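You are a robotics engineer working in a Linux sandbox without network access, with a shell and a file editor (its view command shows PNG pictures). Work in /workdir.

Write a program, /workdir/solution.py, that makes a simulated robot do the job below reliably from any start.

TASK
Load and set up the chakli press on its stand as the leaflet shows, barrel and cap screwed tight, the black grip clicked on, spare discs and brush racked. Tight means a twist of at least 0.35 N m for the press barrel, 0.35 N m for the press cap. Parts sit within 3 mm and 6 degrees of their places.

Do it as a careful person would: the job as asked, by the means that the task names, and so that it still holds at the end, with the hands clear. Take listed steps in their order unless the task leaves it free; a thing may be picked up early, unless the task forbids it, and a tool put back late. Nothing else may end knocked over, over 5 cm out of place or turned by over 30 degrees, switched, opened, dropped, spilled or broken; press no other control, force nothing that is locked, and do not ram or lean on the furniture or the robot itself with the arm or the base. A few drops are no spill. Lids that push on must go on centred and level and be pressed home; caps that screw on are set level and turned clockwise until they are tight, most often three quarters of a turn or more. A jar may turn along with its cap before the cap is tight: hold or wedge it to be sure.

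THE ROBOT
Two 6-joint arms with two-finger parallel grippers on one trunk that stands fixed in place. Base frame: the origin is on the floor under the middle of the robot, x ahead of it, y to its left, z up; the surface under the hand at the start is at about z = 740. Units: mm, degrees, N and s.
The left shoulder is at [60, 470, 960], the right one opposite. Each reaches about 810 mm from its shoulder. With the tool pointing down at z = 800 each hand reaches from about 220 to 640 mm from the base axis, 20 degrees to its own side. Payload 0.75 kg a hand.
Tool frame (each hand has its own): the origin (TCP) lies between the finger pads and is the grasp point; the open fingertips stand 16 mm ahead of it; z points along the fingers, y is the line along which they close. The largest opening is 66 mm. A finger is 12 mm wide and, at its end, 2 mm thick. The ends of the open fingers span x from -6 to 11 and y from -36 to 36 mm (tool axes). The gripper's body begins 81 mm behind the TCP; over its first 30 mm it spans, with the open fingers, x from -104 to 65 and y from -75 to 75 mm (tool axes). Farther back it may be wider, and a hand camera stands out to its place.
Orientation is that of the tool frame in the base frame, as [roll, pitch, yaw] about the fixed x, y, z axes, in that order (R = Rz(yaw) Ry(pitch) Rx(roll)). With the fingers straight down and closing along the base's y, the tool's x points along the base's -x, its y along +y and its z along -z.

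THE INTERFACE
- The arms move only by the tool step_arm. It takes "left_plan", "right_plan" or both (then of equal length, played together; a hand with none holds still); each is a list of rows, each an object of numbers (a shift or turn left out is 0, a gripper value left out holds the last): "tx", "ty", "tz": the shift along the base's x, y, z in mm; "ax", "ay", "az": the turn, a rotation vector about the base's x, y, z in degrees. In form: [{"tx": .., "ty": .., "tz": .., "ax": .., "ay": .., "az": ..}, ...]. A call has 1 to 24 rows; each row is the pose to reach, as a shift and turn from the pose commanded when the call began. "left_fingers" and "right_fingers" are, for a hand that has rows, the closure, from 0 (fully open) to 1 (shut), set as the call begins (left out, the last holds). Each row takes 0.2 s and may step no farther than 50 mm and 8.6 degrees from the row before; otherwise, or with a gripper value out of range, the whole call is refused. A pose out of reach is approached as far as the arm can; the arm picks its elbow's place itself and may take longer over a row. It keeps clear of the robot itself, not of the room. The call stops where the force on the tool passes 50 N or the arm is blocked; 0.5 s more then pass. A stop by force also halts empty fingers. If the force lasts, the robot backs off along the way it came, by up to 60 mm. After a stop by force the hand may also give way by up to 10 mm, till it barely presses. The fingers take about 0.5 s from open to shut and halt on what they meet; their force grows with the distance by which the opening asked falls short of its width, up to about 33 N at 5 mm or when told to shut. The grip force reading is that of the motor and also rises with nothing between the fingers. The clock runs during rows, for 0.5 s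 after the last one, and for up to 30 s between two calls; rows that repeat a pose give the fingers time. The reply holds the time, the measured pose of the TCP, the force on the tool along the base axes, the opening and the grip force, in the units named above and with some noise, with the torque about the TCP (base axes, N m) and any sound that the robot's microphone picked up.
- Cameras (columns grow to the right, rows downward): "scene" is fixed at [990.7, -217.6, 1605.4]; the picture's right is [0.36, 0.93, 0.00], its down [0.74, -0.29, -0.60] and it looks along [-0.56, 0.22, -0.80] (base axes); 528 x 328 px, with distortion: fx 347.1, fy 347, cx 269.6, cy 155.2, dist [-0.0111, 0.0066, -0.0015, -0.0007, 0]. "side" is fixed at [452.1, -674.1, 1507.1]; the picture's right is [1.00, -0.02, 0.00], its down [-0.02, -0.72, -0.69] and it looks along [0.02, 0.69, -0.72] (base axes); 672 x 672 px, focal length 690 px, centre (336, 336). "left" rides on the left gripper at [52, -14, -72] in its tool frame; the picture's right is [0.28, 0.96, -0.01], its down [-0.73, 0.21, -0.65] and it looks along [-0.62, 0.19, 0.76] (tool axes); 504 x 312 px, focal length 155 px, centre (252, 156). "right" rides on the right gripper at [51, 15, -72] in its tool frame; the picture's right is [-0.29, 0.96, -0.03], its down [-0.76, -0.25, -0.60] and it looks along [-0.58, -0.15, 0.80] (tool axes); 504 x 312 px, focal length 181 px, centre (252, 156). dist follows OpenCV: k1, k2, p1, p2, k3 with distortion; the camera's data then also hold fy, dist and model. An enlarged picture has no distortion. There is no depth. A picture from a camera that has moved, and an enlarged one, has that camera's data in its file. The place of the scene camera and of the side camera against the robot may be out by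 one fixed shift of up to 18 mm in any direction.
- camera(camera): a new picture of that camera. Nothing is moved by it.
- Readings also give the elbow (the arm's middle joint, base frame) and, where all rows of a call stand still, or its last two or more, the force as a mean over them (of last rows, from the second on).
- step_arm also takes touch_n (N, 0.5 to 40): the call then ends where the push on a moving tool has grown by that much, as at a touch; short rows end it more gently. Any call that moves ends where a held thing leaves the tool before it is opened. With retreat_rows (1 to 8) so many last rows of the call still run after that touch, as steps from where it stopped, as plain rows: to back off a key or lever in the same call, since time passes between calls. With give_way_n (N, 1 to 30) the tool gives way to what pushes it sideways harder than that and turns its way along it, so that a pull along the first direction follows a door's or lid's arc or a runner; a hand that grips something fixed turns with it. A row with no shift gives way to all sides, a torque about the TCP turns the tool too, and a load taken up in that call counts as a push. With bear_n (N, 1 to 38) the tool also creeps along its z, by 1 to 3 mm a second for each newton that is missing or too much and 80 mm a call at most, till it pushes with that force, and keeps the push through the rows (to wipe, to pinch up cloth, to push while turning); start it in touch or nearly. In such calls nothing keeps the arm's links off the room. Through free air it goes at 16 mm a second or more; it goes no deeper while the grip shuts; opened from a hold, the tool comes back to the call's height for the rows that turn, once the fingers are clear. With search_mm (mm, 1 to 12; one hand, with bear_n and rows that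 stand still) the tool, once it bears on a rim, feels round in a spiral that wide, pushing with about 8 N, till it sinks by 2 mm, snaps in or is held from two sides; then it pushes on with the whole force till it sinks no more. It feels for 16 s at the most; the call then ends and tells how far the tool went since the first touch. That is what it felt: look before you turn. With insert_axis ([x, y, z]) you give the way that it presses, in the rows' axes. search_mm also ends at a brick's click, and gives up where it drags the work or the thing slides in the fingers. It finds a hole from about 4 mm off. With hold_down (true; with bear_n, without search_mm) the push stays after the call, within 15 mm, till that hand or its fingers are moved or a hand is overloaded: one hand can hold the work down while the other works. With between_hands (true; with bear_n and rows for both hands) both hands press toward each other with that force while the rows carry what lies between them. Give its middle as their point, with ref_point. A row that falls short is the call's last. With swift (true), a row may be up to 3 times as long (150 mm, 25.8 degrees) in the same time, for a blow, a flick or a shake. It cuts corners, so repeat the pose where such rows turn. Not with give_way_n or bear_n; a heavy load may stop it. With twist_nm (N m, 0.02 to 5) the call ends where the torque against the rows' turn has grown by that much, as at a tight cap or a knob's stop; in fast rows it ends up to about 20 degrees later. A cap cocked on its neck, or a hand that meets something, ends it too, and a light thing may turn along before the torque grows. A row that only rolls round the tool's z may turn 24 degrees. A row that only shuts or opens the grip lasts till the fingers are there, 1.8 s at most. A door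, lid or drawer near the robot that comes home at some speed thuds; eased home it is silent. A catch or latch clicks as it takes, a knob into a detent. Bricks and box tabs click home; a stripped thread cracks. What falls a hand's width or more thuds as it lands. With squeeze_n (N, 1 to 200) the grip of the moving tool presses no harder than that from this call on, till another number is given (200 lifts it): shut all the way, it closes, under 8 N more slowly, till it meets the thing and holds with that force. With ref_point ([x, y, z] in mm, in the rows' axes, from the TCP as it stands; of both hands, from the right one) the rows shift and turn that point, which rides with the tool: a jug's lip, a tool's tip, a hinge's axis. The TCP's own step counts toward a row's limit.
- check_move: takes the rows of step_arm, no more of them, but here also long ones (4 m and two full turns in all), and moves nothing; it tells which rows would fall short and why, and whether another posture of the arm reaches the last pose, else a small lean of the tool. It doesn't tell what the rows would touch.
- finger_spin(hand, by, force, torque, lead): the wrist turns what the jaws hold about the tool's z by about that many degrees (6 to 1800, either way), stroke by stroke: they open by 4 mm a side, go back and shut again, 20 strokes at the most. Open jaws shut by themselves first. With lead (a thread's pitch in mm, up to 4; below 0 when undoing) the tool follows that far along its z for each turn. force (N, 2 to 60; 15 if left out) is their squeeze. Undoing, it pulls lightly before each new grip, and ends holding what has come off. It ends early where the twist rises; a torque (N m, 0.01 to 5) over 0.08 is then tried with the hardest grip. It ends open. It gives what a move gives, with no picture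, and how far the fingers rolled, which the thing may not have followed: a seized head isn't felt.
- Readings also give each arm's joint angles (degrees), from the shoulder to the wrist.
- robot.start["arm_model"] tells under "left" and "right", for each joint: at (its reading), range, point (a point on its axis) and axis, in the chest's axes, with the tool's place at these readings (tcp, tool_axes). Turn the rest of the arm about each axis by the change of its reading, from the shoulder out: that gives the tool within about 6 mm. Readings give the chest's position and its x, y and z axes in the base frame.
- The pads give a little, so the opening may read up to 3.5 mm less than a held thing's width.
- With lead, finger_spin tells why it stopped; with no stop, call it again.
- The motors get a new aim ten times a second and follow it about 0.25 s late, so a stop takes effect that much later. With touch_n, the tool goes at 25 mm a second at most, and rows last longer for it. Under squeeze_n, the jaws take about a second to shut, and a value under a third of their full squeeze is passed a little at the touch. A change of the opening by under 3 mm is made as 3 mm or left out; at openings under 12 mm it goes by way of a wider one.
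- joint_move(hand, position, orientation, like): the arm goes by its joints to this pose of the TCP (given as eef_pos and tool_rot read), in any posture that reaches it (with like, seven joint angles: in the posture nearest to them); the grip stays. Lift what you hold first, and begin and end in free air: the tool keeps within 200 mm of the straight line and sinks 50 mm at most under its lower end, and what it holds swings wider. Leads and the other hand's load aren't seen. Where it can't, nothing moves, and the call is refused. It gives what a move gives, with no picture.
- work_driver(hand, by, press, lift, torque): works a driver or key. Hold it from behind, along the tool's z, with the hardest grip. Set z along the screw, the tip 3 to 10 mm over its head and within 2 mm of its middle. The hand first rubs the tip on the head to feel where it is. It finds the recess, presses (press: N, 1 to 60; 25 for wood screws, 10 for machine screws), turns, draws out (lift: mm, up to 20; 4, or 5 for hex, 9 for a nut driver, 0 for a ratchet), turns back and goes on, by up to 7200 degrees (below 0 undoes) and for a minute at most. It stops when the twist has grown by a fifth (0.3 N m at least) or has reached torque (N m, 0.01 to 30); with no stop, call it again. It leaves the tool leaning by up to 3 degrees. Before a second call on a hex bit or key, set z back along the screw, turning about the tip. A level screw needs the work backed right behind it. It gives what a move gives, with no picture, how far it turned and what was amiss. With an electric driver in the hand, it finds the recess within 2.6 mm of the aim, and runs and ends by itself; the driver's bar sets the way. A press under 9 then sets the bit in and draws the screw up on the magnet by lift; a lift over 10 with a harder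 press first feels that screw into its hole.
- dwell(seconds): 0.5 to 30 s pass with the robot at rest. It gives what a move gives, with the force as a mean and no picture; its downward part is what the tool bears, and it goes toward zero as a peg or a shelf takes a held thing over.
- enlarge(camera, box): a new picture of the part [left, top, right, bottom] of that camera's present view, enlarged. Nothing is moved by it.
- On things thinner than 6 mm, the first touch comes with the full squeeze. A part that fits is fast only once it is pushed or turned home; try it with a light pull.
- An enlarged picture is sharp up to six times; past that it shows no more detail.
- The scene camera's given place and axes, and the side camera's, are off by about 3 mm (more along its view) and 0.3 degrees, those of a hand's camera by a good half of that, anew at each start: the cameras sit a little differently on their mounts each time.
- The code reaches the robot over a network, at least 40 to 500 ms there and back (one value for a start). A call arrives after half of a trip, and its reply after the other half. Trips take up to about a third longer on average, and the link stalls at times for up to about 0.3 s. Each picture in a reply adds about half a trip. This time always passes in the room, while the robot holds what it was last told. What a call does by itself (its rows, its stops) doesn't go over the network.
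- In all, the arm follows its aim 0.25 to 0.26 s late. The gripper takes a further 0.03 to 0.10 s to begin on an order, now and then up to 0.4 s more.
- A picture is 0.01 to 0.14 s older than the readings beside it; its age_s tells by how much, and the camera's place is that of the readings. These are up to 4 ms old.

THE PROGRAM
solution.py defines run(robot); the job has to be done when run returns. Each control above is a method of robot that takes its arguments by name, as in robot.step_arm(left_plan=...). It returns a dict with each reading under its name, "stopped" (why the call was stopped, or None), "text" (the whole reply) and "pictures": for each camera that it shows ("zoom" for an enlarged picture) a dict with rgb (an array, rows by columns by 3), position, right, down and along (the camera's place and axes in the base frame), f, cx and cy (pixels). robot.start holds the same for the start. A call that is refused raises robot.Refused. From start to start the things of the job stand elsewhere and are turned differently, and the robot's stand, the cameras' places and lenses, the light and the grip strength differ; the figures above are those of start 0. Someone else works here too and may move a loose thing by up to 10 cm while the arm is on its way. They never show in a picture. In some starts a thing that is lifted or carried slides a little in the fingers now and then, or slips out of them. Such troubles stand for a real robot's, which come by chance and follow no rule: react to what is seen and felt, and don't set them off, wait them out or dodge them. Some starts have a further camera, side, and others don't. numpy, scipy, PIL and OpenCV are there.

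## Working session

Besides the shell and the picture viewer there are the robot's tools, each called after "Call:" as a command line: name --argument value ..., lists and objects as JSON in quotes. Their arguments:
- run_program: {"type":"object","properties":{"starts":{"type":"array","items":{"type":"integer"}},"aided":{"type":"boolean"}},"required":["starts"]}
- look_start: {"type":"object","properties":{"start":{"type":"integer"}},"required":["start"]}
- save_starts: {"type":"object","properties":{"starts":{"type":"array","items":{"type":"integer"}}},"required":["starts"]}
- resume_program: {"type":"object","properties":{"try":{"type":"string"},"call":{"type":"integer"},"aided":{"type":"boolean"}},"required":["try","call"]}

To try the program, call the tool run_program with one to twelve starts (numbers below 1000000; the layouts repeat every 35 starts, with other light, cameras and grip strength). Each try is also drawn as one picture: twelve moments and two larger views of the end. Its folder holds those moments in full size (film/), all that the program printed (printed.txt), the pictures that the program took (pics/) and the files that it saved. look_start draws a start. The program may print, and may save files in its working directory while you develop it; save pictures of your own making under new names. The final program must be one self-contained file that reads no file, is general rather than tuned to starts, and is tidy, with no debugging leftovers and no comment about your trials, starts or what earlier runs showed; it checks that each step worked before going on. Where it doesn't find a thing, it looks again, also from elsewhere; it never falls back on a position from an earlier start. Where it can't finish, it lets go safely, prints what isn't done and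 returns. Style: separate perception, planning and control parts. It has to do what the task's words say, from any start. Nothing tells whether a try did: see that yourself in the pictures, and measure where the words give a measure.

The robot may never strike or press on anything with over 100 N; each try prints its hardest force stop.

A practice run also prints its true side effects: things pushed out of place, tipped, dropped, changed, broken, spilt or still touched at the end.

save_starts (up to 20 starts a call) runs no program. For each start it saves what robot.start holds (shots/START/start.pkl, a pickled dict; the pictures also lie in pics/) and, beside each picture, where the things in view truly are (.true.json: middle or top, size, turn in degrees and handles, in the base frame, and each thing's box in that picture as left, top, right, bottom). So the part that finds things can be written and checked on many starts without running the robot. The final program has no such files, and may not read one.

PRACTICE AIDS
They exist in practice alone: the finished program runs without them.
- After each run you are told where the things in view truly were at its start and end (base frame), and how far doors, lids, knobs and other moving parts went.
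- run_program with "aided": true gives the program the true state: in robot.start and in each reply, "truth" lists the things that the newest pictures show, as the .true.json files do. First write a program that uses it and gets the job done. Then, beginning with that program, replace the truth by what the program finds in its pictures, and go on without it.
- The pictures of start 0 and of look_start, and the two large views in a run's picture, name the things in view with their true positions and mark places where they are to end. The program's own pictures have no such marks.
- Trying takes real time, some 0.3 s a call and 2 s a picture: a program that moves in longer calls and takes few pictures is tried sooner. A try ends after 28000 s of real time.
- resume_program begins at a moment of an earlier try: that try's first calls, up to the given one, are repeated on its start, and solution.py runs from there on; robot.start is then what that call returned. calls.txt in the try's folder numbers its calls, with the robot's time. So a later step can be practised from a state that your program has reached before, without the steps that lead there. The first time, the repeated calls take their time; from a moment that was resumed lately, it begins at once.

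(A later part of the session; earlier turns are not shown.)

View /workdir/v/a.jpg

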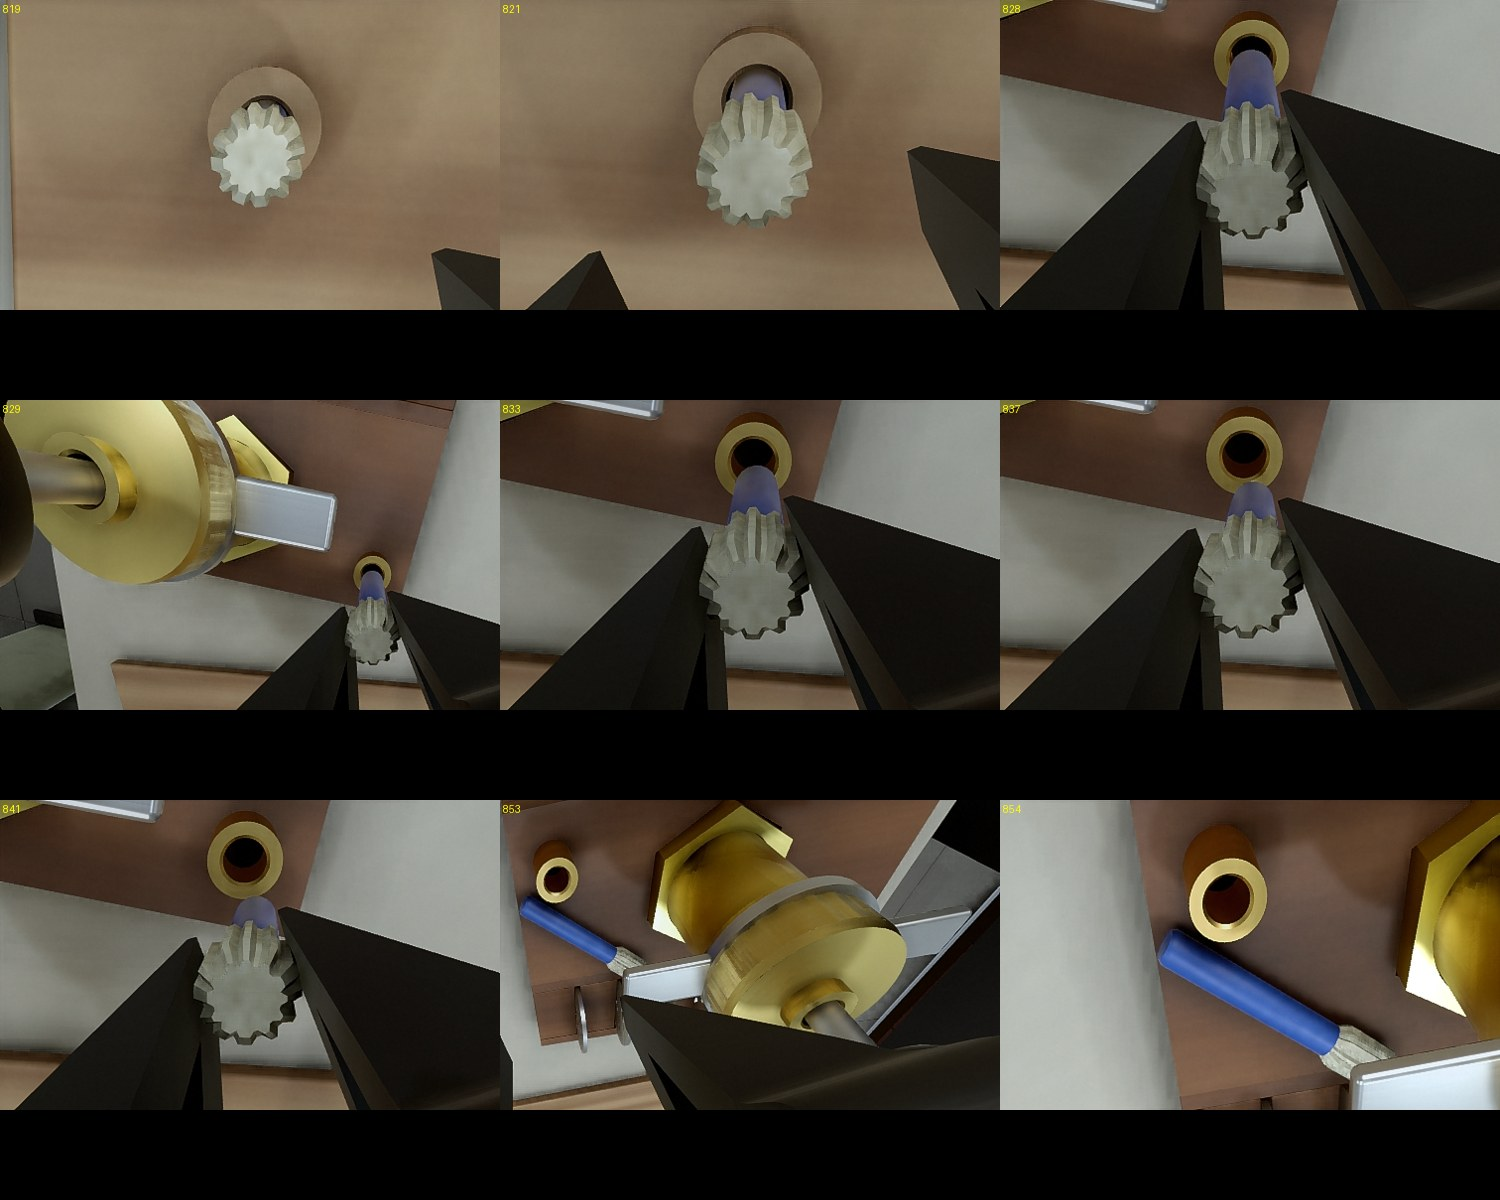

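```bash
cd /workdir; cat src/f_scene.py
```

```text
# ============================================================================ perception: the things on the table

class Part:
    """One thing of the job, at the scale of this press."""

    def __init__(self, kind, scale):
        self.kind, self.name, self.scale = kind, kind.name, scale
        self.shape = kind.shape.scaled(scale)
        corners = self.shape.corners
        self.middle = (corners.min(axis=0) + corners.max(axis=0)) / 2
        self.pose = None
        self.mounted = False    # whether it rides on the stand
        self.anchor = None      # its pose in the stand's frame, once it is fast there
        turns = [turn(Z * a) for a in np.arange(0, 360, kind.period or 10)]
        flips = [np.eye(4), turn(X * 180, self.middle)][:1 + kind.reversible]
        self.symmetries = np.array([a @ b for b in flips for a in turns])

    @property
    def centre(self):
        return carry(self.pose, self.middle)

    def resting(self, tilt=0, height=0):
        """Its pose when it lies with this tilt, its middle over the origin."""
        pose = turn(Y * tilt) @ shift(-self.middle)
        return shift(Z * (height - carry(pose, self.shape.corners)[:, 2].min())) @ pose

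    def ways_to_lie(self, tilt, height=0, step=12):
        """Its poses when it lies with this tilt, turned every way in steps of so many degrees."""
        period = (180 if self.kind.reversible else 360) if tilt else self.kind.period
        return [turn(Z * yaw) @ self.resting(tilt, height) for yaw in np.arange(0, period or 1, step)]

    def ways_to_fall(self):
        """Its poses in every attitude, its middle at the origin."""
        return [turn(Z * yaw) @ turn(Y * tilt) @ turn(Z * spin) @ shift(-self.middle)
                for tilt in range(0, 91 if self.kind.reversible else 181, 15)
                for yaw in np.linspace(0, 360, int(28 * np.sin(np.radians(tilt))) + 1, endpoint=False)
                for spin in range(0, self.kind.period or 1, 15)]

    def settled(self, pose, tolerance=3):
        """A pose that is nearly one of rest, made exactly so."""
        for tilt, _ in self.kind.rests:
            for wanted in (tilt, 180 - tilt)[:1 + self.kind.reversible]:
                excess = angle_between(pose[:3, 2], Z) - wanted
                if abs(excess) < tolerance:
                    return turn(unit(np.cross(pose[:3, 2], Z)) * excess, carry(pose, self.middle)) @ pose
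        return pose

    def offset(self, pose, other):
        """How far apart two poses of this part are, in mm and in degrees, its symmetries aside."""
        tilt = angle_between(pose[:3, 2], other[:3, 2])
        angle = min(tilt, 180 - tilt) if self.kind.reversible else tilt
        if self.kind.period:
            angle = min(length(difference(alike, other)[3:]) for alike in pose @ self.symmetries)
        return length(carry(pose - other, self.middle)), angle

    def solids(self):
        return [carry(self.pose, hull.corners) for hull, _ in self.shape.solids]

    def screens(self, pose):
        """The shape and pose of the holder that may hide its foot, if it stands as it does in one."""
        (radius, height), (tilt, raised) = self.kind.holder, self.kind.rests[0]
        if height <= raised or abs(angle_between(pose[:3, 2], Z) - tilt) > 20:
            return []
        foot = [*carry(pose, self.middle)[:2], carry(pose, self.shape.corners)[:, 2].min()]
        return [(Shape(50).prism(polygon(radius, -5, 8), height + 5), shift(foot))]

    def overlaps(self, pose, other):
        def reaches_into(a, a_pose, b, b_pose):
            core = np.vstack([a.middle] + [0.6 * hull.corners + 0.4 * hull.corners.mean(axis=0) for hull, _ in a.shape.solids])
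            return b.shape.distance(carry(inverse(b_pose) @ a_pose, core)).min() < (8 if a.kind is b.kind else 0)
        return reaches_into(self, pose, other, other.pose) or reaches_into(other, other.pose, self, pose)


@dataclass(eq=False)
class Match:
    """Where pictures put a part: `score` is the share of its edges that they bear out, `shown` their length."""
    pose: np.ndarray
    score: float = 0.0
    shown: float = 0.0

    @property
    def good(self):
        return self.score > 0.42 and self.shown > 40

    @property
    def evidence(self):
        return (self.score - 0.4) * np.sqrt(self.shown)

    @property
    def sure(self):
        return self.score > 0.6 and self.evidence > 7


def match(part, pose, views, sigmas, reaches, blockers=(), play=(0, 0, 0), axes=np.eye(3)):
    """Fit a part to pictures whose cameras may each be out by `play` mm along their own axes.

    `sigmas` tell how far it may be shifted along, and turned about, the axes; `blockers` may hide it.
    """
    middle = carry(pose, part.middle)

    def placed(x):
        return shift(axes @ x[:3]) @ turn(axes @ x[3:6], middle) @ pose

    def sight(number, view):
        back = inverse(view.pose)
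        return Sight(view, part.shape, lambda x: shift(x[6 + 3 * number:][:3]) @ back @ placed(x),
                     [(shape, back @ place, 0.3) for shape, place in blockers])

    sights = [sight(*numbered) for numbered in enumerate(views)]
    fit = fit_edges(sights, np.r_[sigmas, np.tile(play, len(views))], reaches)
    return Match(placed(fit.unknowns), fit.score, fit.counts.sum() * part.shape.spacing)


def match_held(part, view, tool, squash, wobble):
    """Fit a part that is held, perhaps squashed, and may have slid or swung between the pads."""
    flatten = tool @ np.diag([1, squash, 1, 1]) @ inverse(tool)
    view.blockers = [blocker for blocker in view.blockers if blocker[0] is not part.shape]

    def fit_from(pose):
        return match(part, pose, [view], [2, 0.5, 2, wobble, 4, wobble], [4, 2.5, 1.5, 1, 0.7], axes=tool[:3, :3])

    found = fit_from(flatten @ part.pose)
    if found.score < 0.62:
        swung = [turn(tool[:3, 1] * angle, carry(tool, Z * 8)) @ flatten @ part.pose for angle in range(-36, 37, 12)]
        slid = [shift(s) @ pose for pose in swung for s in likely_shifts(view, part.shape, pose, 10, 1, tool[:3, ::2])]
        found = max([found] + [fit_from(pose) for pose in slid],
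                    key=lambda other: (other.score - (0.25 if other is found else 0.3)) * other.shown)
    show("held", [Contour(view, part.shape, inverse(view.pose) @ found.pose)], f"{found.score:.2f}")  # DEV
    found.pose = inverse(flatten) @ found.pose
    found.pose = frame(found.pose[:3, 3], found.pose[:3, 1], found.pose[:3, 2])
    return found


def best_views(part, pose, views, count=3):
    """The views that show most of a part."""
    sparse = part.shape.thinned(60)
    shares = []
    for view in views:
        seen_as = inverse(view.pose) @ pose
        contour = Contour(view, sparse, seen_as) if view.contains(view.project(carry(seen_as, part.middle)), -30) else ()
        shares.append(len(contour) and len(contour) / contour.total)
    return [views[i] for i in np.argsort(shares)[::-1][:count] if shares[i] > 0.5]


def landings(part, spots, step):
    """Each attitude of a part, with a grid of spots on the ground raised so that it just touches the ground there."""
    ground, (rows, columns) = np.pad(spots[..., 2], 20, mode="edge"), spots.shape[:2]
    for pose in part.ways_to_fall():
        points = carry(pose, part.shape.thinned(100).creases[:, :3])
        cells = (0.85 * points[:, :2] / step).round().astype(int) + 20
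        heights = [ground[i:i + rows, j:j + columns] - z for (i, j), z in zip(cells, points[:, 2])]
        yield pose, np.dstack([spots[..., :2], np.max(heights, axis=0)])


def search(part, options, views, step, count):
    """The likeliest places of a part. The options are poses, each with the grid of spots where it may lie so."""
    sparse = part.shape.thinned(100)
    guesses = [(score, shift(spots[row, column]) @ pose) for pose, spots in options
               for score, row, column in summits(vote(views, sparse, pose, spots, step, 160), 3, count)]
    tried, matches = [], []
    for _, pose in sorted(guesses, key=lambda guess: -guess[0]):
        if len(tried) < count and all(length(carry(pose - p, part.middle)) > 2.5 * step
                                      or part.offset(pose, p)[1] > 25 for p in tried):
            tried.append(pose)
            if chosen := best_views(part, pose, views):
                found = match(part, pose, chosen, [5, 5, 4, 6, 6, 12], [7, 4, 2.5, 1.5], part.screens(pose), (1, 1, 0))
                found.score -= max(0.0, echo(part, found.pose, chosen) - 0.25)
                matches.append(found)
    return matches


def echo(part, pose, views):
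    """How well a part also fits when slid on by its own size: so it does where only a long edge was matched."""
    size, sparse = np.ptp(part.shape.corners, axis=0).max(), part.shape.thinned(100)
    ways = [sign * way for way in (pose[:3, 2], unit(np.cross(pose[:3, 2] + 1e-3 * X, Z))) for sign in (1, -1)]
    supports = [np.concatenate([Contour(view, sparse, inverse(view.pose) @ shift(way * size) @ pose).support(0.9)
                                for view in views]) for way in ways]
    return max(support.sum() / (len(support) + 10) for support in supports)


def find_board(views, stand, side, top):
    """The board to one side of the stand: the corners of its top."""
    shape = Shape(5).prism(rectangle(-152, 152, -120, 120, -BOARD_HEIGHT), BOARD_HEIGHT)
    spots = grid(340, 580, -100, 100, 8) + [0, stand[1, 3] + side * 280, top]
    guesses = [(score, shift(spots[row, column]) @ turn(Z * yaw)) for yaw in range(-24, 25, 3)
               for score, row, column in summits(vote(views, shape.thinned(150), turn(Z * yaw), spots, 14, 900), 2, 1)]
    boards = []
    for _, pose in sorted(guesses, key=lambda guess: -guess[0])[:4]:
        def placed(x):
            return nudged(pose, [*x[:3], 0, 0, x[3]]) @ np.diag([1 + x[4], 1 + x[5], 1, 1])
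        sights = [Sight(view, shape, lambda x, back=inverse(view.pose): back @ placed(x)) for view in views]
        fit = fit_edges(sights, [20, 20, 2, 5, 0.04, 0.04], [20, 12, 6, 3, 2])
        oddness = np.maximum(np.abs(fit.unknowns[4:]) - 0.07, 0).sum()
        boards.append((fit.score - 4 * oddness, carry(placed(fit.unknowns), shape.corners[4:])))
    return max(boards, key=lambda board: board[0])[1]


def find_table_edge(views, height, things):
    """The table's near edge, as a pose whose x axis points onto the table. `things` are points known to be on it."""
    shape = Shape(8).line(-Y * 400, Y * 400)
    shape.solids.append((Hull(rectangle(1, 2, -400, 400, -2), rectangle(1, 2, -400, 400, -1)), None))
    edges = []
    for yaw in np.arange(-14, 14.1, 0.5):
        pose = turn(Z * yaw)
        nearest = carry(inverse(pose), things)[:, 0].min()
        spots = grid(nearest - 120, nearest + 10, 0, 0, 3) + Z * height
        edges += [(score, shift(spots[row, 0]) @ pose)
                  for score, row, _ in summits(vote(views, shape, pose, spots, 4, 900), 2, 1)]
    score, pose = max(edges, key=lambda edge: edge[0])
    say("table edge", score, pose[0, 3], heading(pose[:, 0]))  # DEV
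    return pose if score > 0.55 else shift([things[:, 0].min(), 0, height])


class Scene:
    """What is known of the table and of everything on it."""

    def __init__(self, stand_pose, scale):
        self.scale = scale
        self.stand = Part(STAND, scale)
        self.stand.pose = stand_pose
        self.table = stand_pose[2, 3] - STAND_HEIGHT * scale
        self.parts = [Part(kind, scale) for kind in
                      [DISC] * len(SLOTS) + [RING, STAR, BARREL, DOUGH, PLUNGER, WING, CAP, GRIP, BRUSH]]
        self.boards, self.holders, self.edge = [], [], None

    def part(self, kind):
        return next(part for part in self.parts if part.kind is kind)

    def known(self, *but):
        return [part for part in [self.stand, *self.parts] if part.pose is not None and part not in but]

    def missing(self):
        return [part for part in self.parts if part.pose is None]

    def move_stand(self, pose):
        change = pose @ inverse(self.stand.pose)
        for part in self.known():
            if part.mounted or part is self.stand:
                part.pose = change @ part.pose if part.anchor is None else pose @ part.anchor

    def make_fast(self, part):
        """Take a part to stay upright on the pocket's axis, at the height at which it was last seen."""
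        pose = inverse(self.stand.pose) @ part.settled(part.pose)
        part.anchor = shift((POCKET * self.scale - pose[:3, 3]) * [1, 1, 0]) @ pose
        part.pose = self.stand.pose @ part.anchor

    def chart(self, views):
        """Find the boards and the table's edge."""
        self.boards = [find_board(views, self.stand.pose, side, self.table + BOARD_HEIGHT) for side in (1, -1)]
        self.edge = find_table_edge(views, self.table, np.vstack(self.boards + self.stand.solids()))

    def note_holders(self):
        """Mark the room that the rack, blocks and holder take under and beside the parts that came on them."""
        for part in self.known(self.stand):
            radius, height = part.kind.holder
            if radius:
                self.holders.append(polygon(radius, self.table + BOARD_HEIGHT + height, 12, centre=part.centre))

    def ground(self, spots):
        """The spots, set on the table, on a board or on the stand."""
        spots = spots * [1, 1, 0] + Z * self.table
        for corners, height in zip([self.stand.solids()[0], *self.boards], [STAND_HEIGHT * self.scale] + 2 * [BOARD_HEIGHT]):
            inside = Hull(corners + Z * 50, corners - Z * 50).distance(spots.reshape(-1, 3)) < 0
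            spots[inside.reshape(spots.shape[:-1]), 2] = self.table + height
        return spots

    def sunk(self, part, pose):
        """How far a part at a pose reaches below the ground there."""
        corners = carry(pose, part.shape.corners)
        return (self.ground(0.8 * corners + 0.2 * carry(pose, part.middle)) - corners)[:, 2].max()

    def plausible(self, part, found):
        """Whether a part could be where it was found: over the table, not sunk into it, and clear of the others.

        A sure find may reach into the place of another part, which it will have pushed aside.
        """
        centre = carry(found.pose, part.middle)
        if part.kind is DISC and abs(found.pose[2, 2]) < 0.3 and self.ground(centre[None])[0, 2] > self.table + 20:
            return False    # an empty slot of the stand looks like a disc seen edge on
        return (carry(inverse(self.edge), centre)[0] > 0 and self.sunk(part, found.pose) < 6 + 10 * (part.kind is not DISC)
                and all(length(other.centre - centre) > 12 for other in self.known(part))
                and not any(part.overlaps(found.pose, other) for other in self.known(part)
                            if other.kind is part.kind or not found.sure))

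    def offers(self, views, leeway, area=(220, 720, -600, 620), step=5):
        """Finds for the missing parts. By `leeway`, these lie as usual (0), at rest (1) or anyhow (2)."""
        spots, offers = self.ground(grid(*area, step)), []
        for part in {part.name: part for part in self.missing()}.values():
            count = 9 * sum(other.kind is part.kind for other in self.parts) + 4 * leeway ** 2
            options = landings(part, spots, step) if leeway == 2 else [
                (pose, spots) for rest in part.kind.rests[:1 + leeway] for pose in part.ways_to_lie(*rest)]
            offers += [(found, part.kind) for found in search(part, options, views, step, count)
                       if found.score > (0.45 if leeway else 0.55)]
        return offers

    def adopt(self, offers):
        """Place missing parts by the best offers that are plausible, using those up. Returns the parts and finds."""
        adopted = []
        for found, kind in sorted(offers, key=lambda offer: -offer[0].evidence):
            part = next((part for part in self.missing() if part.kind is kind), None)
            if part and self.plausible(part, found):
                part.pose = part.settled(found.pose)
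                say("found", part.name, part.centre, part.pose[:3, 2], found.score, found.evidence)  # DEV
                offers.remove((found, kind))
                adopted.append((part, found))
        return adopted

    def reconsider(self, part, views):
        """Give a part the attitude, about where it was found, that close pictures bear out best."""
        x, y, _ = part.centre
        spots = self.ground(grid(x - 54, x + 54, y - 54, y + 54, 3))
        finds = [found for found in search(part, landings(part, spots, 3), views, 3, 12) if self.plausible(part, found)]
        part.pose = max([Match(part.pose), *finds], key=lambda found: found.evidence).pose

    def neighbours(self, part, *but):
        return [other for other in self.known(part, *but) if length(other.centre - part.centre) < 170]

    def refine(self, part, views, reach=0, sigmas=(3, 3, 2.5, 3, 3, 6), tips=()):
        """Fit a part to close pictures, near where it is thought to be, or else tipped from there by some angles."""
        def best_of(poses):
            return max((match(part, pose, views, sigmas, [4, 2.5, 1.5, 1], others + part.screens(pose), play)
                        for pose in poses), key=lambda found: found.evidence)

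        others = [(other.shape, other.pose) for other in self.neighbours(part)]
        play = (0.5, 0.5, 1) if len(views) > 1 else (0, 0, 1)
        shifts = [np.zeros(3)]
        if reach:
            ray = unit(part.centre - views[-1].pose[:3, 3])
            across = likely_shifts(views[-1], part.shape, part.pose, reach, 2)
            shifts += [5 * ray, -5 * ray, *across] if sigmas[2] else [s - ray * s[2] / ray[2] for s in across]
        found = best_of(shift(s) @ part.pose for s in shifts)
        if tips and found.score < 0.6:
            tipped = best_of(part.pose @ turn(axis * angle) for angle in tips for axis in polygon(1, 0, 8))
            found = tipped if tipped.score > max(0.5, found.score + 0.05) else found
        show(part.name, [Contour(views[-1], part.shape, inverse(views[-1].pose) @ found.pose)], f"{found.score:.2f}")  # DEV
        say("  see", part.name, found.score, int(found.shown), carry(found.pose - part.pose, part.middle), difference(found.pose, part.pose)[3:])  # DEV
        return found
```

```bash
cd /workdir; cat src/c_edges.py; cat src/b_models.py
```

```text
# ============================================================================ perception: edges

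class View:
    """A picture with its pinhole camera and its edge map."""

    def __init__(self, picture):
        self.rgb = np.ascontiguousarray(picture["rgb"], np.uint8)
        self.f = float(picture["f"])
        self.centre = np.array([picture["cx"], picture["cy"]], float) - 0.5
        self.size = np.array(self.rgb.shape[1::-1])
        self.pose = frame(picture["position"], picture["down"], picture["along"])
        self.blockers = []      # (shape, pose in the camera's frame, margin) of what stands in the way
        self.joints = None      # the readings of the arm that took it
        self.maps = {}

    def project(self, points):
        """Pixels of points given in the camera's frame."""
        return self.centre + self.f * points[..., :2] / np.maximum(points[..., 2:], 1.0)

    def contains(self, pixels, margin=2):
        return ((pixels > margin) & (pixels < self.size - 1 - margin)).all(axis=-1)

    def edges(self):
        return edge_map(self.rgb)

    def blocked(self):
        """The pixels that the hand and what it holds cover."""
        mask = np.zeros(self.rgb.shape[:2], np.uint8)
        for shape, pose, _ in self.blockers:
            for hull, _ in shape.solids:
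                pixels = self.project(carry(pose, hull.corners)).clip(-3e4, 3e4).astype(np.int32)
                cv2.fillConvexPoly(mask, cv2.convexHull(pixels), 1)
        return cv2.dilate(mask, np.ones((13, 13), np.uint8)) > 0

    def clear(self, points, blockers=()):
        """Which points (camera frame) nothing hides."""
        seen = np.ones(len(points), bool)
        for shape, pose, margin in [*self.blockers, *blockers]:
            if seen.any():
                back = inverse(pose)
                seen[seen] = ~shape.hides(carry(back, points[seen]), back[:3, 3], margin)
        return seen


def edge_map(rgb, blur=0.8):
    """Per pixel: the colour gradient squared as a complex number, and the brightness gradient."""
    colour = cv2.GaussianBlur(cv2.cvtColor(rgb.astype(np.float32), cv2.COLOR_RGB2YCrCb), (0, 0), blur)
    gain = 18 / (cv2.GaussianBlur(colour[..., 0], (0, 0), 3) + 45)
    weights = np.float32([1, 1.6, 1.6])
    gx = cv2.Sobel(colour, -1, 1, 0) * weights * gain[..., None]
    gy = cv2.Sobel(colour, -1, 0, 1) * weights * gain[..., None]
    total = np.ones((1, 3), np.float32)
    return cv2.merge([cv2.transform(gx * gx - gy * gy, total), cv2.transform(2 * gx * gy, total),
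                      gx[..., 0], gy[..., 0]])


def edge_belief(power):
    """From 0 for grain to 1 for a plain edge."""
    power = np.maximum(power, 0)
    return power / (power + 9.0)


class Contour:
    """A shape's visible edges in one view, for a pose in the camera's frame."""

    def __init__(self, view, shape, pose, blockers=()):
        self.view = view
        rows = shape.outline(inverse(pose)[:3, 3])
        self.total = len(rows)
        points = carry(pose, rows[:, :3])
        pixels = view.project(points)
        along = view.project(points + 0.1 * rows[:, 3:6] @ pose[:3, :3].T) - pixels
        keep = view.contains(pixels) & (points[:, 2] > 15)
        keep &= np.linalg.norm(along, axis=1) * points[:, 2] > 0.025 * view.f
        keep[keep] = view.clear(points[keep], blockers)
        self.points, self.pixels, self.along = rows[keep, :3], pixels[keep], unit(along[keep])
        self.normals = self.along[:, ::-1] * [1, -1]
        darker = view.project(points[keep] + 0.1 * rows[keep, 6:] @ pose[:3, :3].T) - self.pixels
        self.dark = np.sign((darker * self.normals).sum(axis=1)) * rows[keep, 6:].any(axis=1)
        self.px_per_mm = view.f / np.median(points[keep, 2]) if keep.any() else 1.0

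    def __len__(self):
        return len(self.points)

    def power(self, spots):
        """The edge power across each sample at its own row of pixel spots."""
        e = cv2.remap(self.view.edges, spots.astype(np.float32), None, cv2.INTER_LINEAR)
        nx, ny = self.normals.T[..., None].astype(np.float32)
        power = e[..., 0] * (nx * nx - ny * ny) + e[..., 1] * (2 * nx * ny)
        power = np.maximum(2 * power - np.hypot(e[..., 0], e[..., 1]), 0)
        return power * ((e[..., 2] * nx + e[..., 3] * ny) * self.dark[:, None] <= 0)

    def profile(self, reach):
        steps = np.arange(-reach, reach + 1)
        spots = self.pixels[:, None] + steps[:, None] * self.normals[:, None]
        return np.mean([np.sqrt(self.power(spots + side * self.along[:, None])) for side in (-1.5, 0, 1.5)], axis=0)

    def candidates(self, reach, count=4):
        """The strongest edges across each sample: their offsets in pixels and their beliefs."""
        strength = self.profile(reach + 1)
        before, at, after = strength[:, :-2], strength[:, 1:-1], strength[:, 2:]
        halo = cv2.dilate(strength, np.ones((1, 7), np.uint8))[:, 1:-1] * 0.3
        peaks = np.where((at > before) & (at >= after) & (at > halo), at, 0)
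        best = np.argsort(-peaks, axis=1)[:, :count]
        fine = np.clip(0.5 * (after - before) / np.maximum(2 * at - before - after, 1e-6), -0.5, 0.5)
        return best - reach + np.take_along_axis(fine, best, 1), edge_belief(np.take_along_axis(peaks, best, 1) ** 2)

    def support(self, tolerance=0.3):
        """For each sample, how well the picture bears it out, from 0 to 1."""
        if not len(self):
            return np.zeros(0)
        sigma = max(0.9, tolerance * self.px_per_mm)
        offsets, beliefs = self.candidates(int(2 * sigma + 1), 2)
        return (beliefs * np.exp(-0.5 * (offsets / sigma) ** 2)).max(axis=1)


@dataclass
class Sight:
    """A shape in a view; `place` gives its pose in the camera's frame for the unknowns of a fit."""
    view: View
    shape: Shape
    place: object
    blockers: list = field(default_factory=list)

    def contour(self, unknowns):
        return Contour(self.view, self.shape, self.place(unknowns), self.blockers)


@dataclass
class Fit:
    unknowns: np.ndarray
    covariance: np.ndarray
    scores: np.ndarray      # per sight
    counts: np.ndarray

    @property
    def score(self):
        return float(self.scores @ self.counts / (self.counts.sum() + 4))


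def fit_edges(sights, sigmas, reaches, start=None):
    """Find the unknowns (zero-mean, with these spreads) that lay the shapes' edges on the pictures' edges.

    `reaches` tells, round by round, how many mm to either side of an edge are searched.
    """
    sigmas = np.asarray(sigmas, float)
    x = np.zeros(len(sigmas)) if start is None else np.array(start, float)
    free = np.flatnonzero(sigmas > 0)
    prior = np.diag(sigmas[free] ** -2.0)
    information = prior
    for reach in reaches:
        rows = [row for row in (edge_equations(s, x, free, sigmas, reach) for s in sights) if row]
        if not rows:
            break
        slopes, offsets, beliefs, wide, narrow = (np.concatenate(column) for column in zip(*rows))
        step = np.zeros(len(free))
        for blend in (0, 0.15, 0.3, 0.45, 0.6, 0.75, 0.9, 1, 1):
            sigma = wide ** (1 - blend) * narrow ** blend
            miss = offsets - (slopes @ step)[:, None]
            weights = beliefs * np.exp(-0.5 * (miss / sigma[:, None]) ** 2)
            weights /= (weights.sum(axis=1, keepdims=True) + 0.25) * (2 * sigma[:, None]) ** 2
            information = prior + slopes.T @ (slopes * weights.sum(axis=1)[:, None])
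            step = np.linalg.solve(information, slopes.T @ (weights * offsets).sum(axis=1) - prior @ x[free])
        x[free] += step
    covariance = np.zeros((len(x), len(x)))
    covariance[np.ix_(free, free)] = np.linalg.inv(information)
    supports = [sight.contour(x).support() for sight in sights]
    return Fit(x, covariance, np.array([s.mean() if len(s) else 0.0 for s in supports]),
               np.array([len(s) for s in supports]))


def edge_equations(sight, x, free, sigmas, reach):
    """How each edge sample moves with the unknowns, and where the picture offers edges for it."""
    contour = sight.contour(x)
    if len(contour) < 6:
        return None
    slopes = np.zeros((len(contour), len(free)))
    for column, i in enumerate(free):
        probe = x.copy()
        probe[i] += 0.01 * sigmas[i]
        moved = sight.view.project(carry(sight.place(probe), contour.points)) - contour.pixels
        slopes[:, column] = (moved * contour.normals).sum(axis=1) / (0.01 * sigmas[i])
    pixels = int(np.clip(reach * contour.px_per_mm, 3, 60))
    offsets, beliefs = contour.candidates(pixels)
    narrow = max(0.6, 0.15 * contour.px_per_mm, pixels / 12)
    return slopes, offsets, beliefs, np.full(len(contour), max(pixels / 2, narrow)), np.full(len(contour), narrow)


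ORIENTATIONS = 12


def orientation_bin(normals):
    return np.round(np.arctan2(normals[..., 1], normals[..., 0]) * ORIENTATIONS / np.pi).astype(int) % ORIENTATIONS


def orientation_maps(view, cell):
    """For each edge direction, the belief in such an edge near each cell of pixels; -1 where nothing is seen."""
    if cell not in view.maps:
        real, imaginary = (cv2.GaussianBlur(view.edges[..., i], (0, 0), 0.8) for i in (0, 1))
        size = np.hypot(real, imaginary) + 1e-6
        belief = edge_belief(size) * np.minimum(1, 2 * size / cv2.dilate(size, np.ones((5, 5), np.uint8)))
        real, imaginary = real / size, imaginary / size
        thin = np.s_[cell // 2::cell, cell // 2::cell]
        maps = []
        for a in np.arange(ORIENTATIONS, dtype=np.float32) * np.float32(2 * np.pi / ORIENTATIONS):
            match = belief * np.maximum(3 * (real * np.cos(a) + imaginary * np.sin(a)) - 2, 0)
            maps.append(cv2.GaussianBlur(cv2.dilate(match, np.ones((cell + 1,) * 2, np.uint8))[thin], (0, 0), 0.6))
        maps = np.where(view.blocked()[thin], np.float32(-1), maps)
        view.maps[cell] = np.pad(maps, ((0, 0), (1, 1), (1, 1)), constant_values=-1)
    return view.maps[cell]


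def slide(view, shape, pose, shifts, step):
    """Slide a shape by each shift: which share of its edges the picture bears out, and which share it shows."""
    middle = shifts.mean(axis=0)
    seen_as = inverse(view.pose) @ shift(middle) @ pose
    rows = shape.outline(inverse(seen_as)[:3, 3])
    points = carry(seen_as, rows[:, :3])
    along = view.project(points + 0.1 * rows[:, 3:6] @ seen_as[:3, :3].T) - view.project(points)
    cell = int(np.clip(round(step * view.f / max(seen_as[2, 3], 30)), 2, 16))
    maps = orientation_maps(view, cell)
    moves = ((shifts - middle) @ view.pose[:3, :3]).astype(np.float32)
    x, y, z = points.T.astype(np.float32)[:, :, None] + moves.T[:, None]
    zoom = np.float32(view.f / cell) / np.maximum(z, 1)
    index = orientation_bin(along[:, ::-1] * [1, -1])[:, None].astype(np.int32)
    for coordinate, centre, size in ((y, view.centre[1], maps.shape[1]), (x, view.centre[0], maps.shape[2])):
        at = coordinate * zoom + np.float32((centre + 0.5) / cell + 1)
        index = index * size + at.clip(0, size - 1).astype(np.int32)
    beliefs = maps.take(index)
    return np.maximum(beliefs, 0).mean(axis=0), (beliefs >= 0).mean(axis=0)


def likely_shifts(view, shape, pose, reach, count, plane=None):
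    """The shifts across the view (or in a plane), up to `reach` mm, at which a shape best matches the picture."""
    steps = np.linspace(-reach, reach, 29)
    shifts = np.stack(np.meshgrid(steps, steps), axis=-1) @ (view.pose[:3, :2] if plane is None else plane).T
    borne, shown = slide(view, shape.thinned(200), pose, shifts.reshape(-1, 3), reach / 14)
    return [shifts[row, column] for _, row, column in summits((borne / (shown + 0.1)).reshape(29, 29), 2, count)]


def vote(views, shape, pose, shifts, step, tile=120):
    """For a grid of shifts, `step` mm apart, how well the views together bear a shape out."""
    borne, shown = np.zeros((2, *shifts.shape[:2]))
    middle = carry(pose, shape.corners.mean(axis=0))
    size = np.ptp(shape.corners, axis=0).max() / 3
    rows, columns = np.indices(shifts.shape[:2]) // int(tile / step)
    tiles = rows * 100 + columns
    for view in views:
        centres = carry(inverse(view.pose), shifts + middle)
        near = view.contains(view.project(centres), -size * view.f / np.maximum(centres[..., 2:], 50))
        near &= centres[..., 2] > 50
        for number in np.unique(tiles[near]):
            chosen = near & (tiles == number)
            more_borne, more_shown = slide(view, shape, pose, shifts[chosen], step)
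            borne[chosen] += more_borne
            shown[chosen] += more_shown
    return borne / (shown + 0.4)


def summits(scores, apart, count):
    """The highest local maxima of a map, as (score, row, column)."""
    scores = np.ascontiguousarray(scores, np.float32)
    rows, columns = np.nonzero(scores >= cv2.dilate(scores, np.ones((2 * apart + 1,) * 2, np.uint8)))
    order = np.argsort(-scores[rows, columns])[:count]
    return [(float(scores[rows[i], columns[i]]), rows[i], columns[i]) for i in order]


# ============================================================================ models of the things

# Sizes are those of a press of scale 1; the scale of the press at hand is measured.
STAND_HALF = np.array([100.0, 75.0])
STAND_HEIGHT = 26.0                     # the stand's own frame has its origin in the middle of its top
POCKET = np.array([0.0, -30.0, -7.0])   # middle of the six-sided pocket's floor
POCKET_APOTHEM = 29.6
SOCKET = np.array([80.0, -52.0, 0.0])
SOCKET_HEIGHT = 19.7
SLOTS = [np.array([28.0 * (i - 2.5), 46.0, 0.0]) for i in range(6)]
BOARD_HEIGHT = 12.0
RING_HEIGHT, ROD_WIDTH, CAP_HEIGHT, GRIP_HEIGHT = 17.8, 9.9, 28.0, 27.0
TIP = 16.0                              # how far the fingertips stand ahead of the TCP
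WIDEST = 66.0


def hexagon(apothem, z, centre=(0, 0)):
    return polygon(apothem / np.cos(np.pi / 6), z, 6, 30, centre)


def stand_shape():
    (x, y), middle = STAND_HALF, POCKET[:2]
    floor, rim, above = (hexagon(POCKET_APOTHEM, z, middle) for z in (POCKET[2], 0, 5))
    shape = Shape(4).prism(rectangle(-x, x, -y, y, -23.3), 23.3, Hull(floor, above)).loop(rim, dark=True).loop(floor)
    for x, y, _ in SLOTS:
        shape.loop(rectangle(x - 1.75, x + 1.75, y - 22, y + 22, 0), dark=True)
    return shape.lathe([(9.5, 0), (9.5, SOCKET_HEIGHT)], 5.5, SOCKET[:2]).circle(6.8, SOCKET_HEIGHT, SOCKET[:2])


def disc_shape():
    return Shape(2).lathe([(22.5, 0), (22.5, 2.4)])


def star_shape():
    return disc_shape().loop(np.stack([polygon(7.9, 2.4, 6), polygon(3.3, 2.4, 6, 30)], axis=1).reshape(-1, 3))


def ring_shape():
    shape = Shape().prism(hexagon(29, 0), RING_HEIGHT, drilling(24.1, -1, 18))
    shape.solids.append((Hull(polygon(28, 0), polygon(28, 5.6)), drilling(18.8, -1, 18)))
    return shape.circle(24.1, RING_HEIGHT).circle(24.1, 5.6).circle(18.8, 5.6).circle(18.8, 0)


def barrel_shape():
    shape = Shape().circle(21.8, 0).circle(21.8, 88)
    for radius, z0, z1 in ((23.75, 0, 66), (28, 66, 70), (23.75, 70, 88)):
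        shape.lathe([(radius, z0), (radius, z1)], 21.8)
    return shape


def dough_shape():
    return Shape().lathe([(15, 0), (18, 3), (18, 55.2), (15, 58.2)])


def plunger_shape():
    shape = Shape().lathe([(19.4, 0), (19.85, 10.8)]).lathe([(4.95, 10.8), (4.95, 74.2)])
    return shape.lathe([(3.45, 74.2), (3.45, 85.1), (2, 88.1)])


def wing_shape():
    shape = Shape().lathe([(30, 0.7), (30, 5.3)], 24.8).circle(24.8, 0.7).circle(24.8, 5.3)
    for side in (1, -1):
        low, high = (rectangle(side * 28.8, side * 61.3, -8.3, 8.3, z) for z in (0.7, 5.3))
        for corners in (low, high):
            for a, b in zip(corners, corners[1:]):
                shape.line(a, b)
        shape.solids.append((Hull(low, high), None))
    return shape


def cap_shape():
    shape = Shape().lathe([(28, 0), (28, 15.5), (27, 19.8), (9.95, 20.8)], 6.2)
    return shape.lathe([(9.95, 20.8), (9.95, 28)], 6.2).circle(6.2, 28).circle(5.6, 16.7).circle(24.1, 0)


def grip_shape():
    shape = Shape().lathe([(13.8, 0), (19.3, 6.2), (20.9, 16.1), (18.96, 23.4)]).circle(4.6, 0)
    shape.creases = shape.creases[shape.creases[:, 2] != 6.2]   # the wall is rounded there
    shape.solids.append((Hull(polygon(18.5, 23.4), polygon(5, GRIP_HEIGHT)), None))
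    return shape


def brush_shape():
    return Shape().lathe([(4.9, 0), (4.9, 60.3)]).lathe([(5.7, 60.3), (7, 62.7), (7, 80), (4.8, 85)])


@functools.lru_cache(maxsize=32)
def fingers_shape(gap):
    """Both fingers in the tool's frame: the edges that stand out against the room, and what they hide."""
    shape = Shape(1.5)
    for side in (1, -1):
        def at(*points):
            return (np.array(points, float) + [0, gap / 2, 0]) * [1, side, 1]
        front, outer, back, heel, knee, inside = at((9.05, -0.27, TIP), (9.05, 0.95, TIP), (-0.55, -0.27, TIP),
                                                    (-23.7, 5.9, -50), (19.4, 23, -35), (2, 10, -30))
        for a, b in ((outer, (outer + 2 * knee) / 3), (front, back), (back, heel)):
            shape.line(a, b, unit(inside - a))
        bulge = [(17.4 + 11.3 * c, y, -49.3 + 11.3 * s) for c, s, _ in polygon(1, 0, 12) for y in (5, 25)]
        carriage = [(x, y, z) for x in (-24, 23) for y in (5, 28) for z in (-53, -95)]
        wedge = [front, outer, back, heel, knee, *at((19.4, 4, -35), (-23.7, 24, -50))]
        shape.solids += [(Hull(wedge), None), (Hull(at(*bulge, (-10, 5, -58))), None), (Hull(at(*carriage)), None)]
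    return shape


@dataclass
class Hold:
    """A way to take a part: a spot between the pads, the line along which they close, and the way that they point."""
    spot: np.ndarray
    across: np.ndarray
    toward: np.ndarray
    width: float
    depth: float    # how far the fingertips reach past the spot
    cost: float
    inside: bool = False        # whether the fingers spread inside a hollow
    grounded: bool = False      # whether the fingertips have to touch what lies under the spot

    @property
    def flat(self):
        """Whether it takes a thin part by its faces, which then lie true on the pads but may slide along them."""
        return self.width < 6

    def tool(self, scale):
        """The tool's pose in the part's frame."""
        return frame(self.spot * scale, self.across, self.toward) @ shift([-4, 0, self.depth - TIP])


def holds(spot, width, depth, leans, acrosses=(Y,), toward=-Z, cost=0.0, **manner):
    """Holds at one spot, leaning either way about the line along which the fingers close."""
    return [Hold(np.array(spot, float), across, carry(turn(across * lean), toward), width, depth,
                 cost + (lean / 50) ** 2, **manner)
            for across in acrosses for lean in sorted({*leans, *(-a for a in leans)})]


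def low_holds(spot, width, leans, acrosses=(Y,)):
    """Holds for a thin part that lies flat, with the lowest corners of the fingertips at a spot of its underside."""
    return [replace(hold, spot=hold.spot + Z * 0.2 + 4.8 * unit(Z - hold.toward[2] * hold.toward))
            for hold in holds(spot, width, 0, leans, acrosses, cost=4, grounded=True)]


def level(*headings):
    return [turn(Z * a)[:3, 0] for a in headings]


def in_pocket(leans, cost=0.0):
    """Holds for the stand, with the fingers spread in its pocket."""
    return holds([*POCKET[:2], 0], 53.8, 6.5, leans, level(*range(30, 360, 60)), cost=cost, inside=True, grounded=True)


@dataclass(eq=False)
class Kind:
    name: str
    shape: Shape
    period: int         # the least turn about its axis that leaves it the same; 0 if it is round
    reversible: bool
    rests: list         # how it may lie: (tilt of its axis, height of what it lies on)
    holds: list
    soft: bool = False
    holder: tuple = (0, 0)      # radius and height of the room taken by what it is first found on
    ragged: float = 0.0         # the share of its outline that is too rough to match in a close picture
    blind_lean: float = 45.0    # a hand that leans this far onto its camera judges the part or its seat badly


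SLIGHT, WIDE, STEEP = (0, 8, 16, 24, 32, 40), range(0, 91, 10), range(50, 91, 10)
ALL_ROUND = range(52, 173, 12)      # the leans for a part that has fallen over
BY_FACES = holds((13, 0, 1.2), 2.4, 8, [0], [Z], -X)
BY_RIM = holds((0, 0, 1.2), 45, 2.5, SLIGHT)
BY_RIM_ON_EDGE = holds((0, 0, 1.2), 45, 1.5, STEEP, cost=8)
OFF_THE_TABLE = low_holds((0, 0, 0), 45, (0, 36, 42, 48))
BY_PIN = holds((0, 0, 80), 6.9, 4.5, (0, 10, 20))     # the fingertips can bear on the shoulder of the plunger's rod
BY_EITHER_END = holds((0, 0, 72), 14, 4, ALL_ROUND[:7], cost=4) + holds((0, 0, 10), 9.8, 3, ALL_ROUND[1:6], cost=4)
BESIDE_WINGS = level(50, 70, 90, 110, 130)

STAND = Kind("stand", stand_shape(), 360, False, [], in_pocket(SLIGHT[:4]) + in_pocket(SLIGHT[4:], cost=8))
DISC = Kind("spare disc", disc_shape(), 0, True, [(90, 0), (0, 0)],
            BY_FACES + BY_RIM_ON_EDGE + OFF_THE_TABLE, holder=(34, 15))
RING = Kind("ring", ring_shape(), 60, False, [(0, 0), (90, 0)],
            holds((0, 0, 14), 58, 5.5, SLIGHT[:3], [X]) + holds((0, 0, 14), 58, 4, SLIGHT, [X], cost=1)
            + holds((0, 0, 9), 58, 3, ALL_ROUND, [X], cost=4))
STAR = Kind("star disc", star_shape(), 0, True, [(0, 9), (0, 0)],
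            BY_RIM + BY_RIM_ON_EDGE + OFF_THE_TABLE, holder=(14, 6))
BARREL = Kind("barrel", barrel_shape(), 0, False, [(86, 0), (0, 0)],
              holds((0, 0, 81), 47.5, 7, SLIGHT[:4]) + holds((0, 0, 34), 47.5, 10, range(50, 131, 10)))
DOUGH = Kind("dough", dough_shape(), 0, True, [(0, 0), (90, 0)], holds((0, 0, 48), 36, 6, WIDE), soft=True)
PLUNGER = Kind("plunger", plunger_shape(), 0, False, [(0, 0), (102, 0)],
               holds((0, 0, 62), ROD_WIDTH, 9, SLIGHT) + holds((0, 0, 42), ROD_WIDTH, 5, STEEP))
WING = Kind("wing grip", wing_shape(), 180, True, [(0, 8), (0, 0)],
            holds((0, 0, 3), 60, 7, SLIGHT, BESIDE_WINGS) + holds((0, 0, 3), 60, 5, SLIGHT, BESIDE_WINGS, cost=1)
            + low_holds((0, 0, 0), 60, SLIGHT, BESIDE_WINGS), holder=(62, 1.5), blind_lean=27)
CAP = Kind("cap", cap_shape(), 0, False, [(0, 0), (90, 0)],
           holds((0, 0, 10), 56, 6, SLIGHT) + holds((0, 0, 10), 56, 4, ALL_ROUND, cost=4))
GRIP = Kind("black grip", grip_shape(), 0, False, [(0, 0), (81, 0)],
            holds((0, 0, 16), 42, 8, SLIGHT) + holds((0, 0, 16), 42, 6, ALL_ROUND, cost=4))
BRUSH = Kind("brush", brush_shape(), 0, False, [(0, 0), (88, 0)],
             holds((0, 0, 72), 14, 8, SLIGHT) + holds((0, 0, 42), 9.8, 3, STEEP) + BY_EITHER_END,
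             holder=(32, 21), ragged=0.1, blind_lean=13)


@dataclass
class Tightening:
    """How a thread is done up: the holds, the twist (N m), the push (N) that keeps the stand from turning along."""
    holds: list
    twist: float
    push: float
    beats: int      # how long the twist is kept up, since a thread that meets its seat goes on yielding


BY_NECK, BY_SKIRT = holds((-2, 0, 73.5), 47.5, 0, (0, 10, 20)), holds((-2, 0, 4.5), 56, 0, (0, 10, 20))
BARREL_HOME, BARREL_AGAIN = Tightening(BY_NECK, 0.9, 14, 28), Tightening(BY_NECK, 0.85, 14, 8)
CAP_HOME = Tightening(BY_SKIRT, 0.65, 7, 5)     # less than the barrel's twist, which would turn with the wing grip
BY_WINGS_RING = holds((-2, 0, 3), 60, 4, (0, 10, 20))
LEAD = 2.0
```

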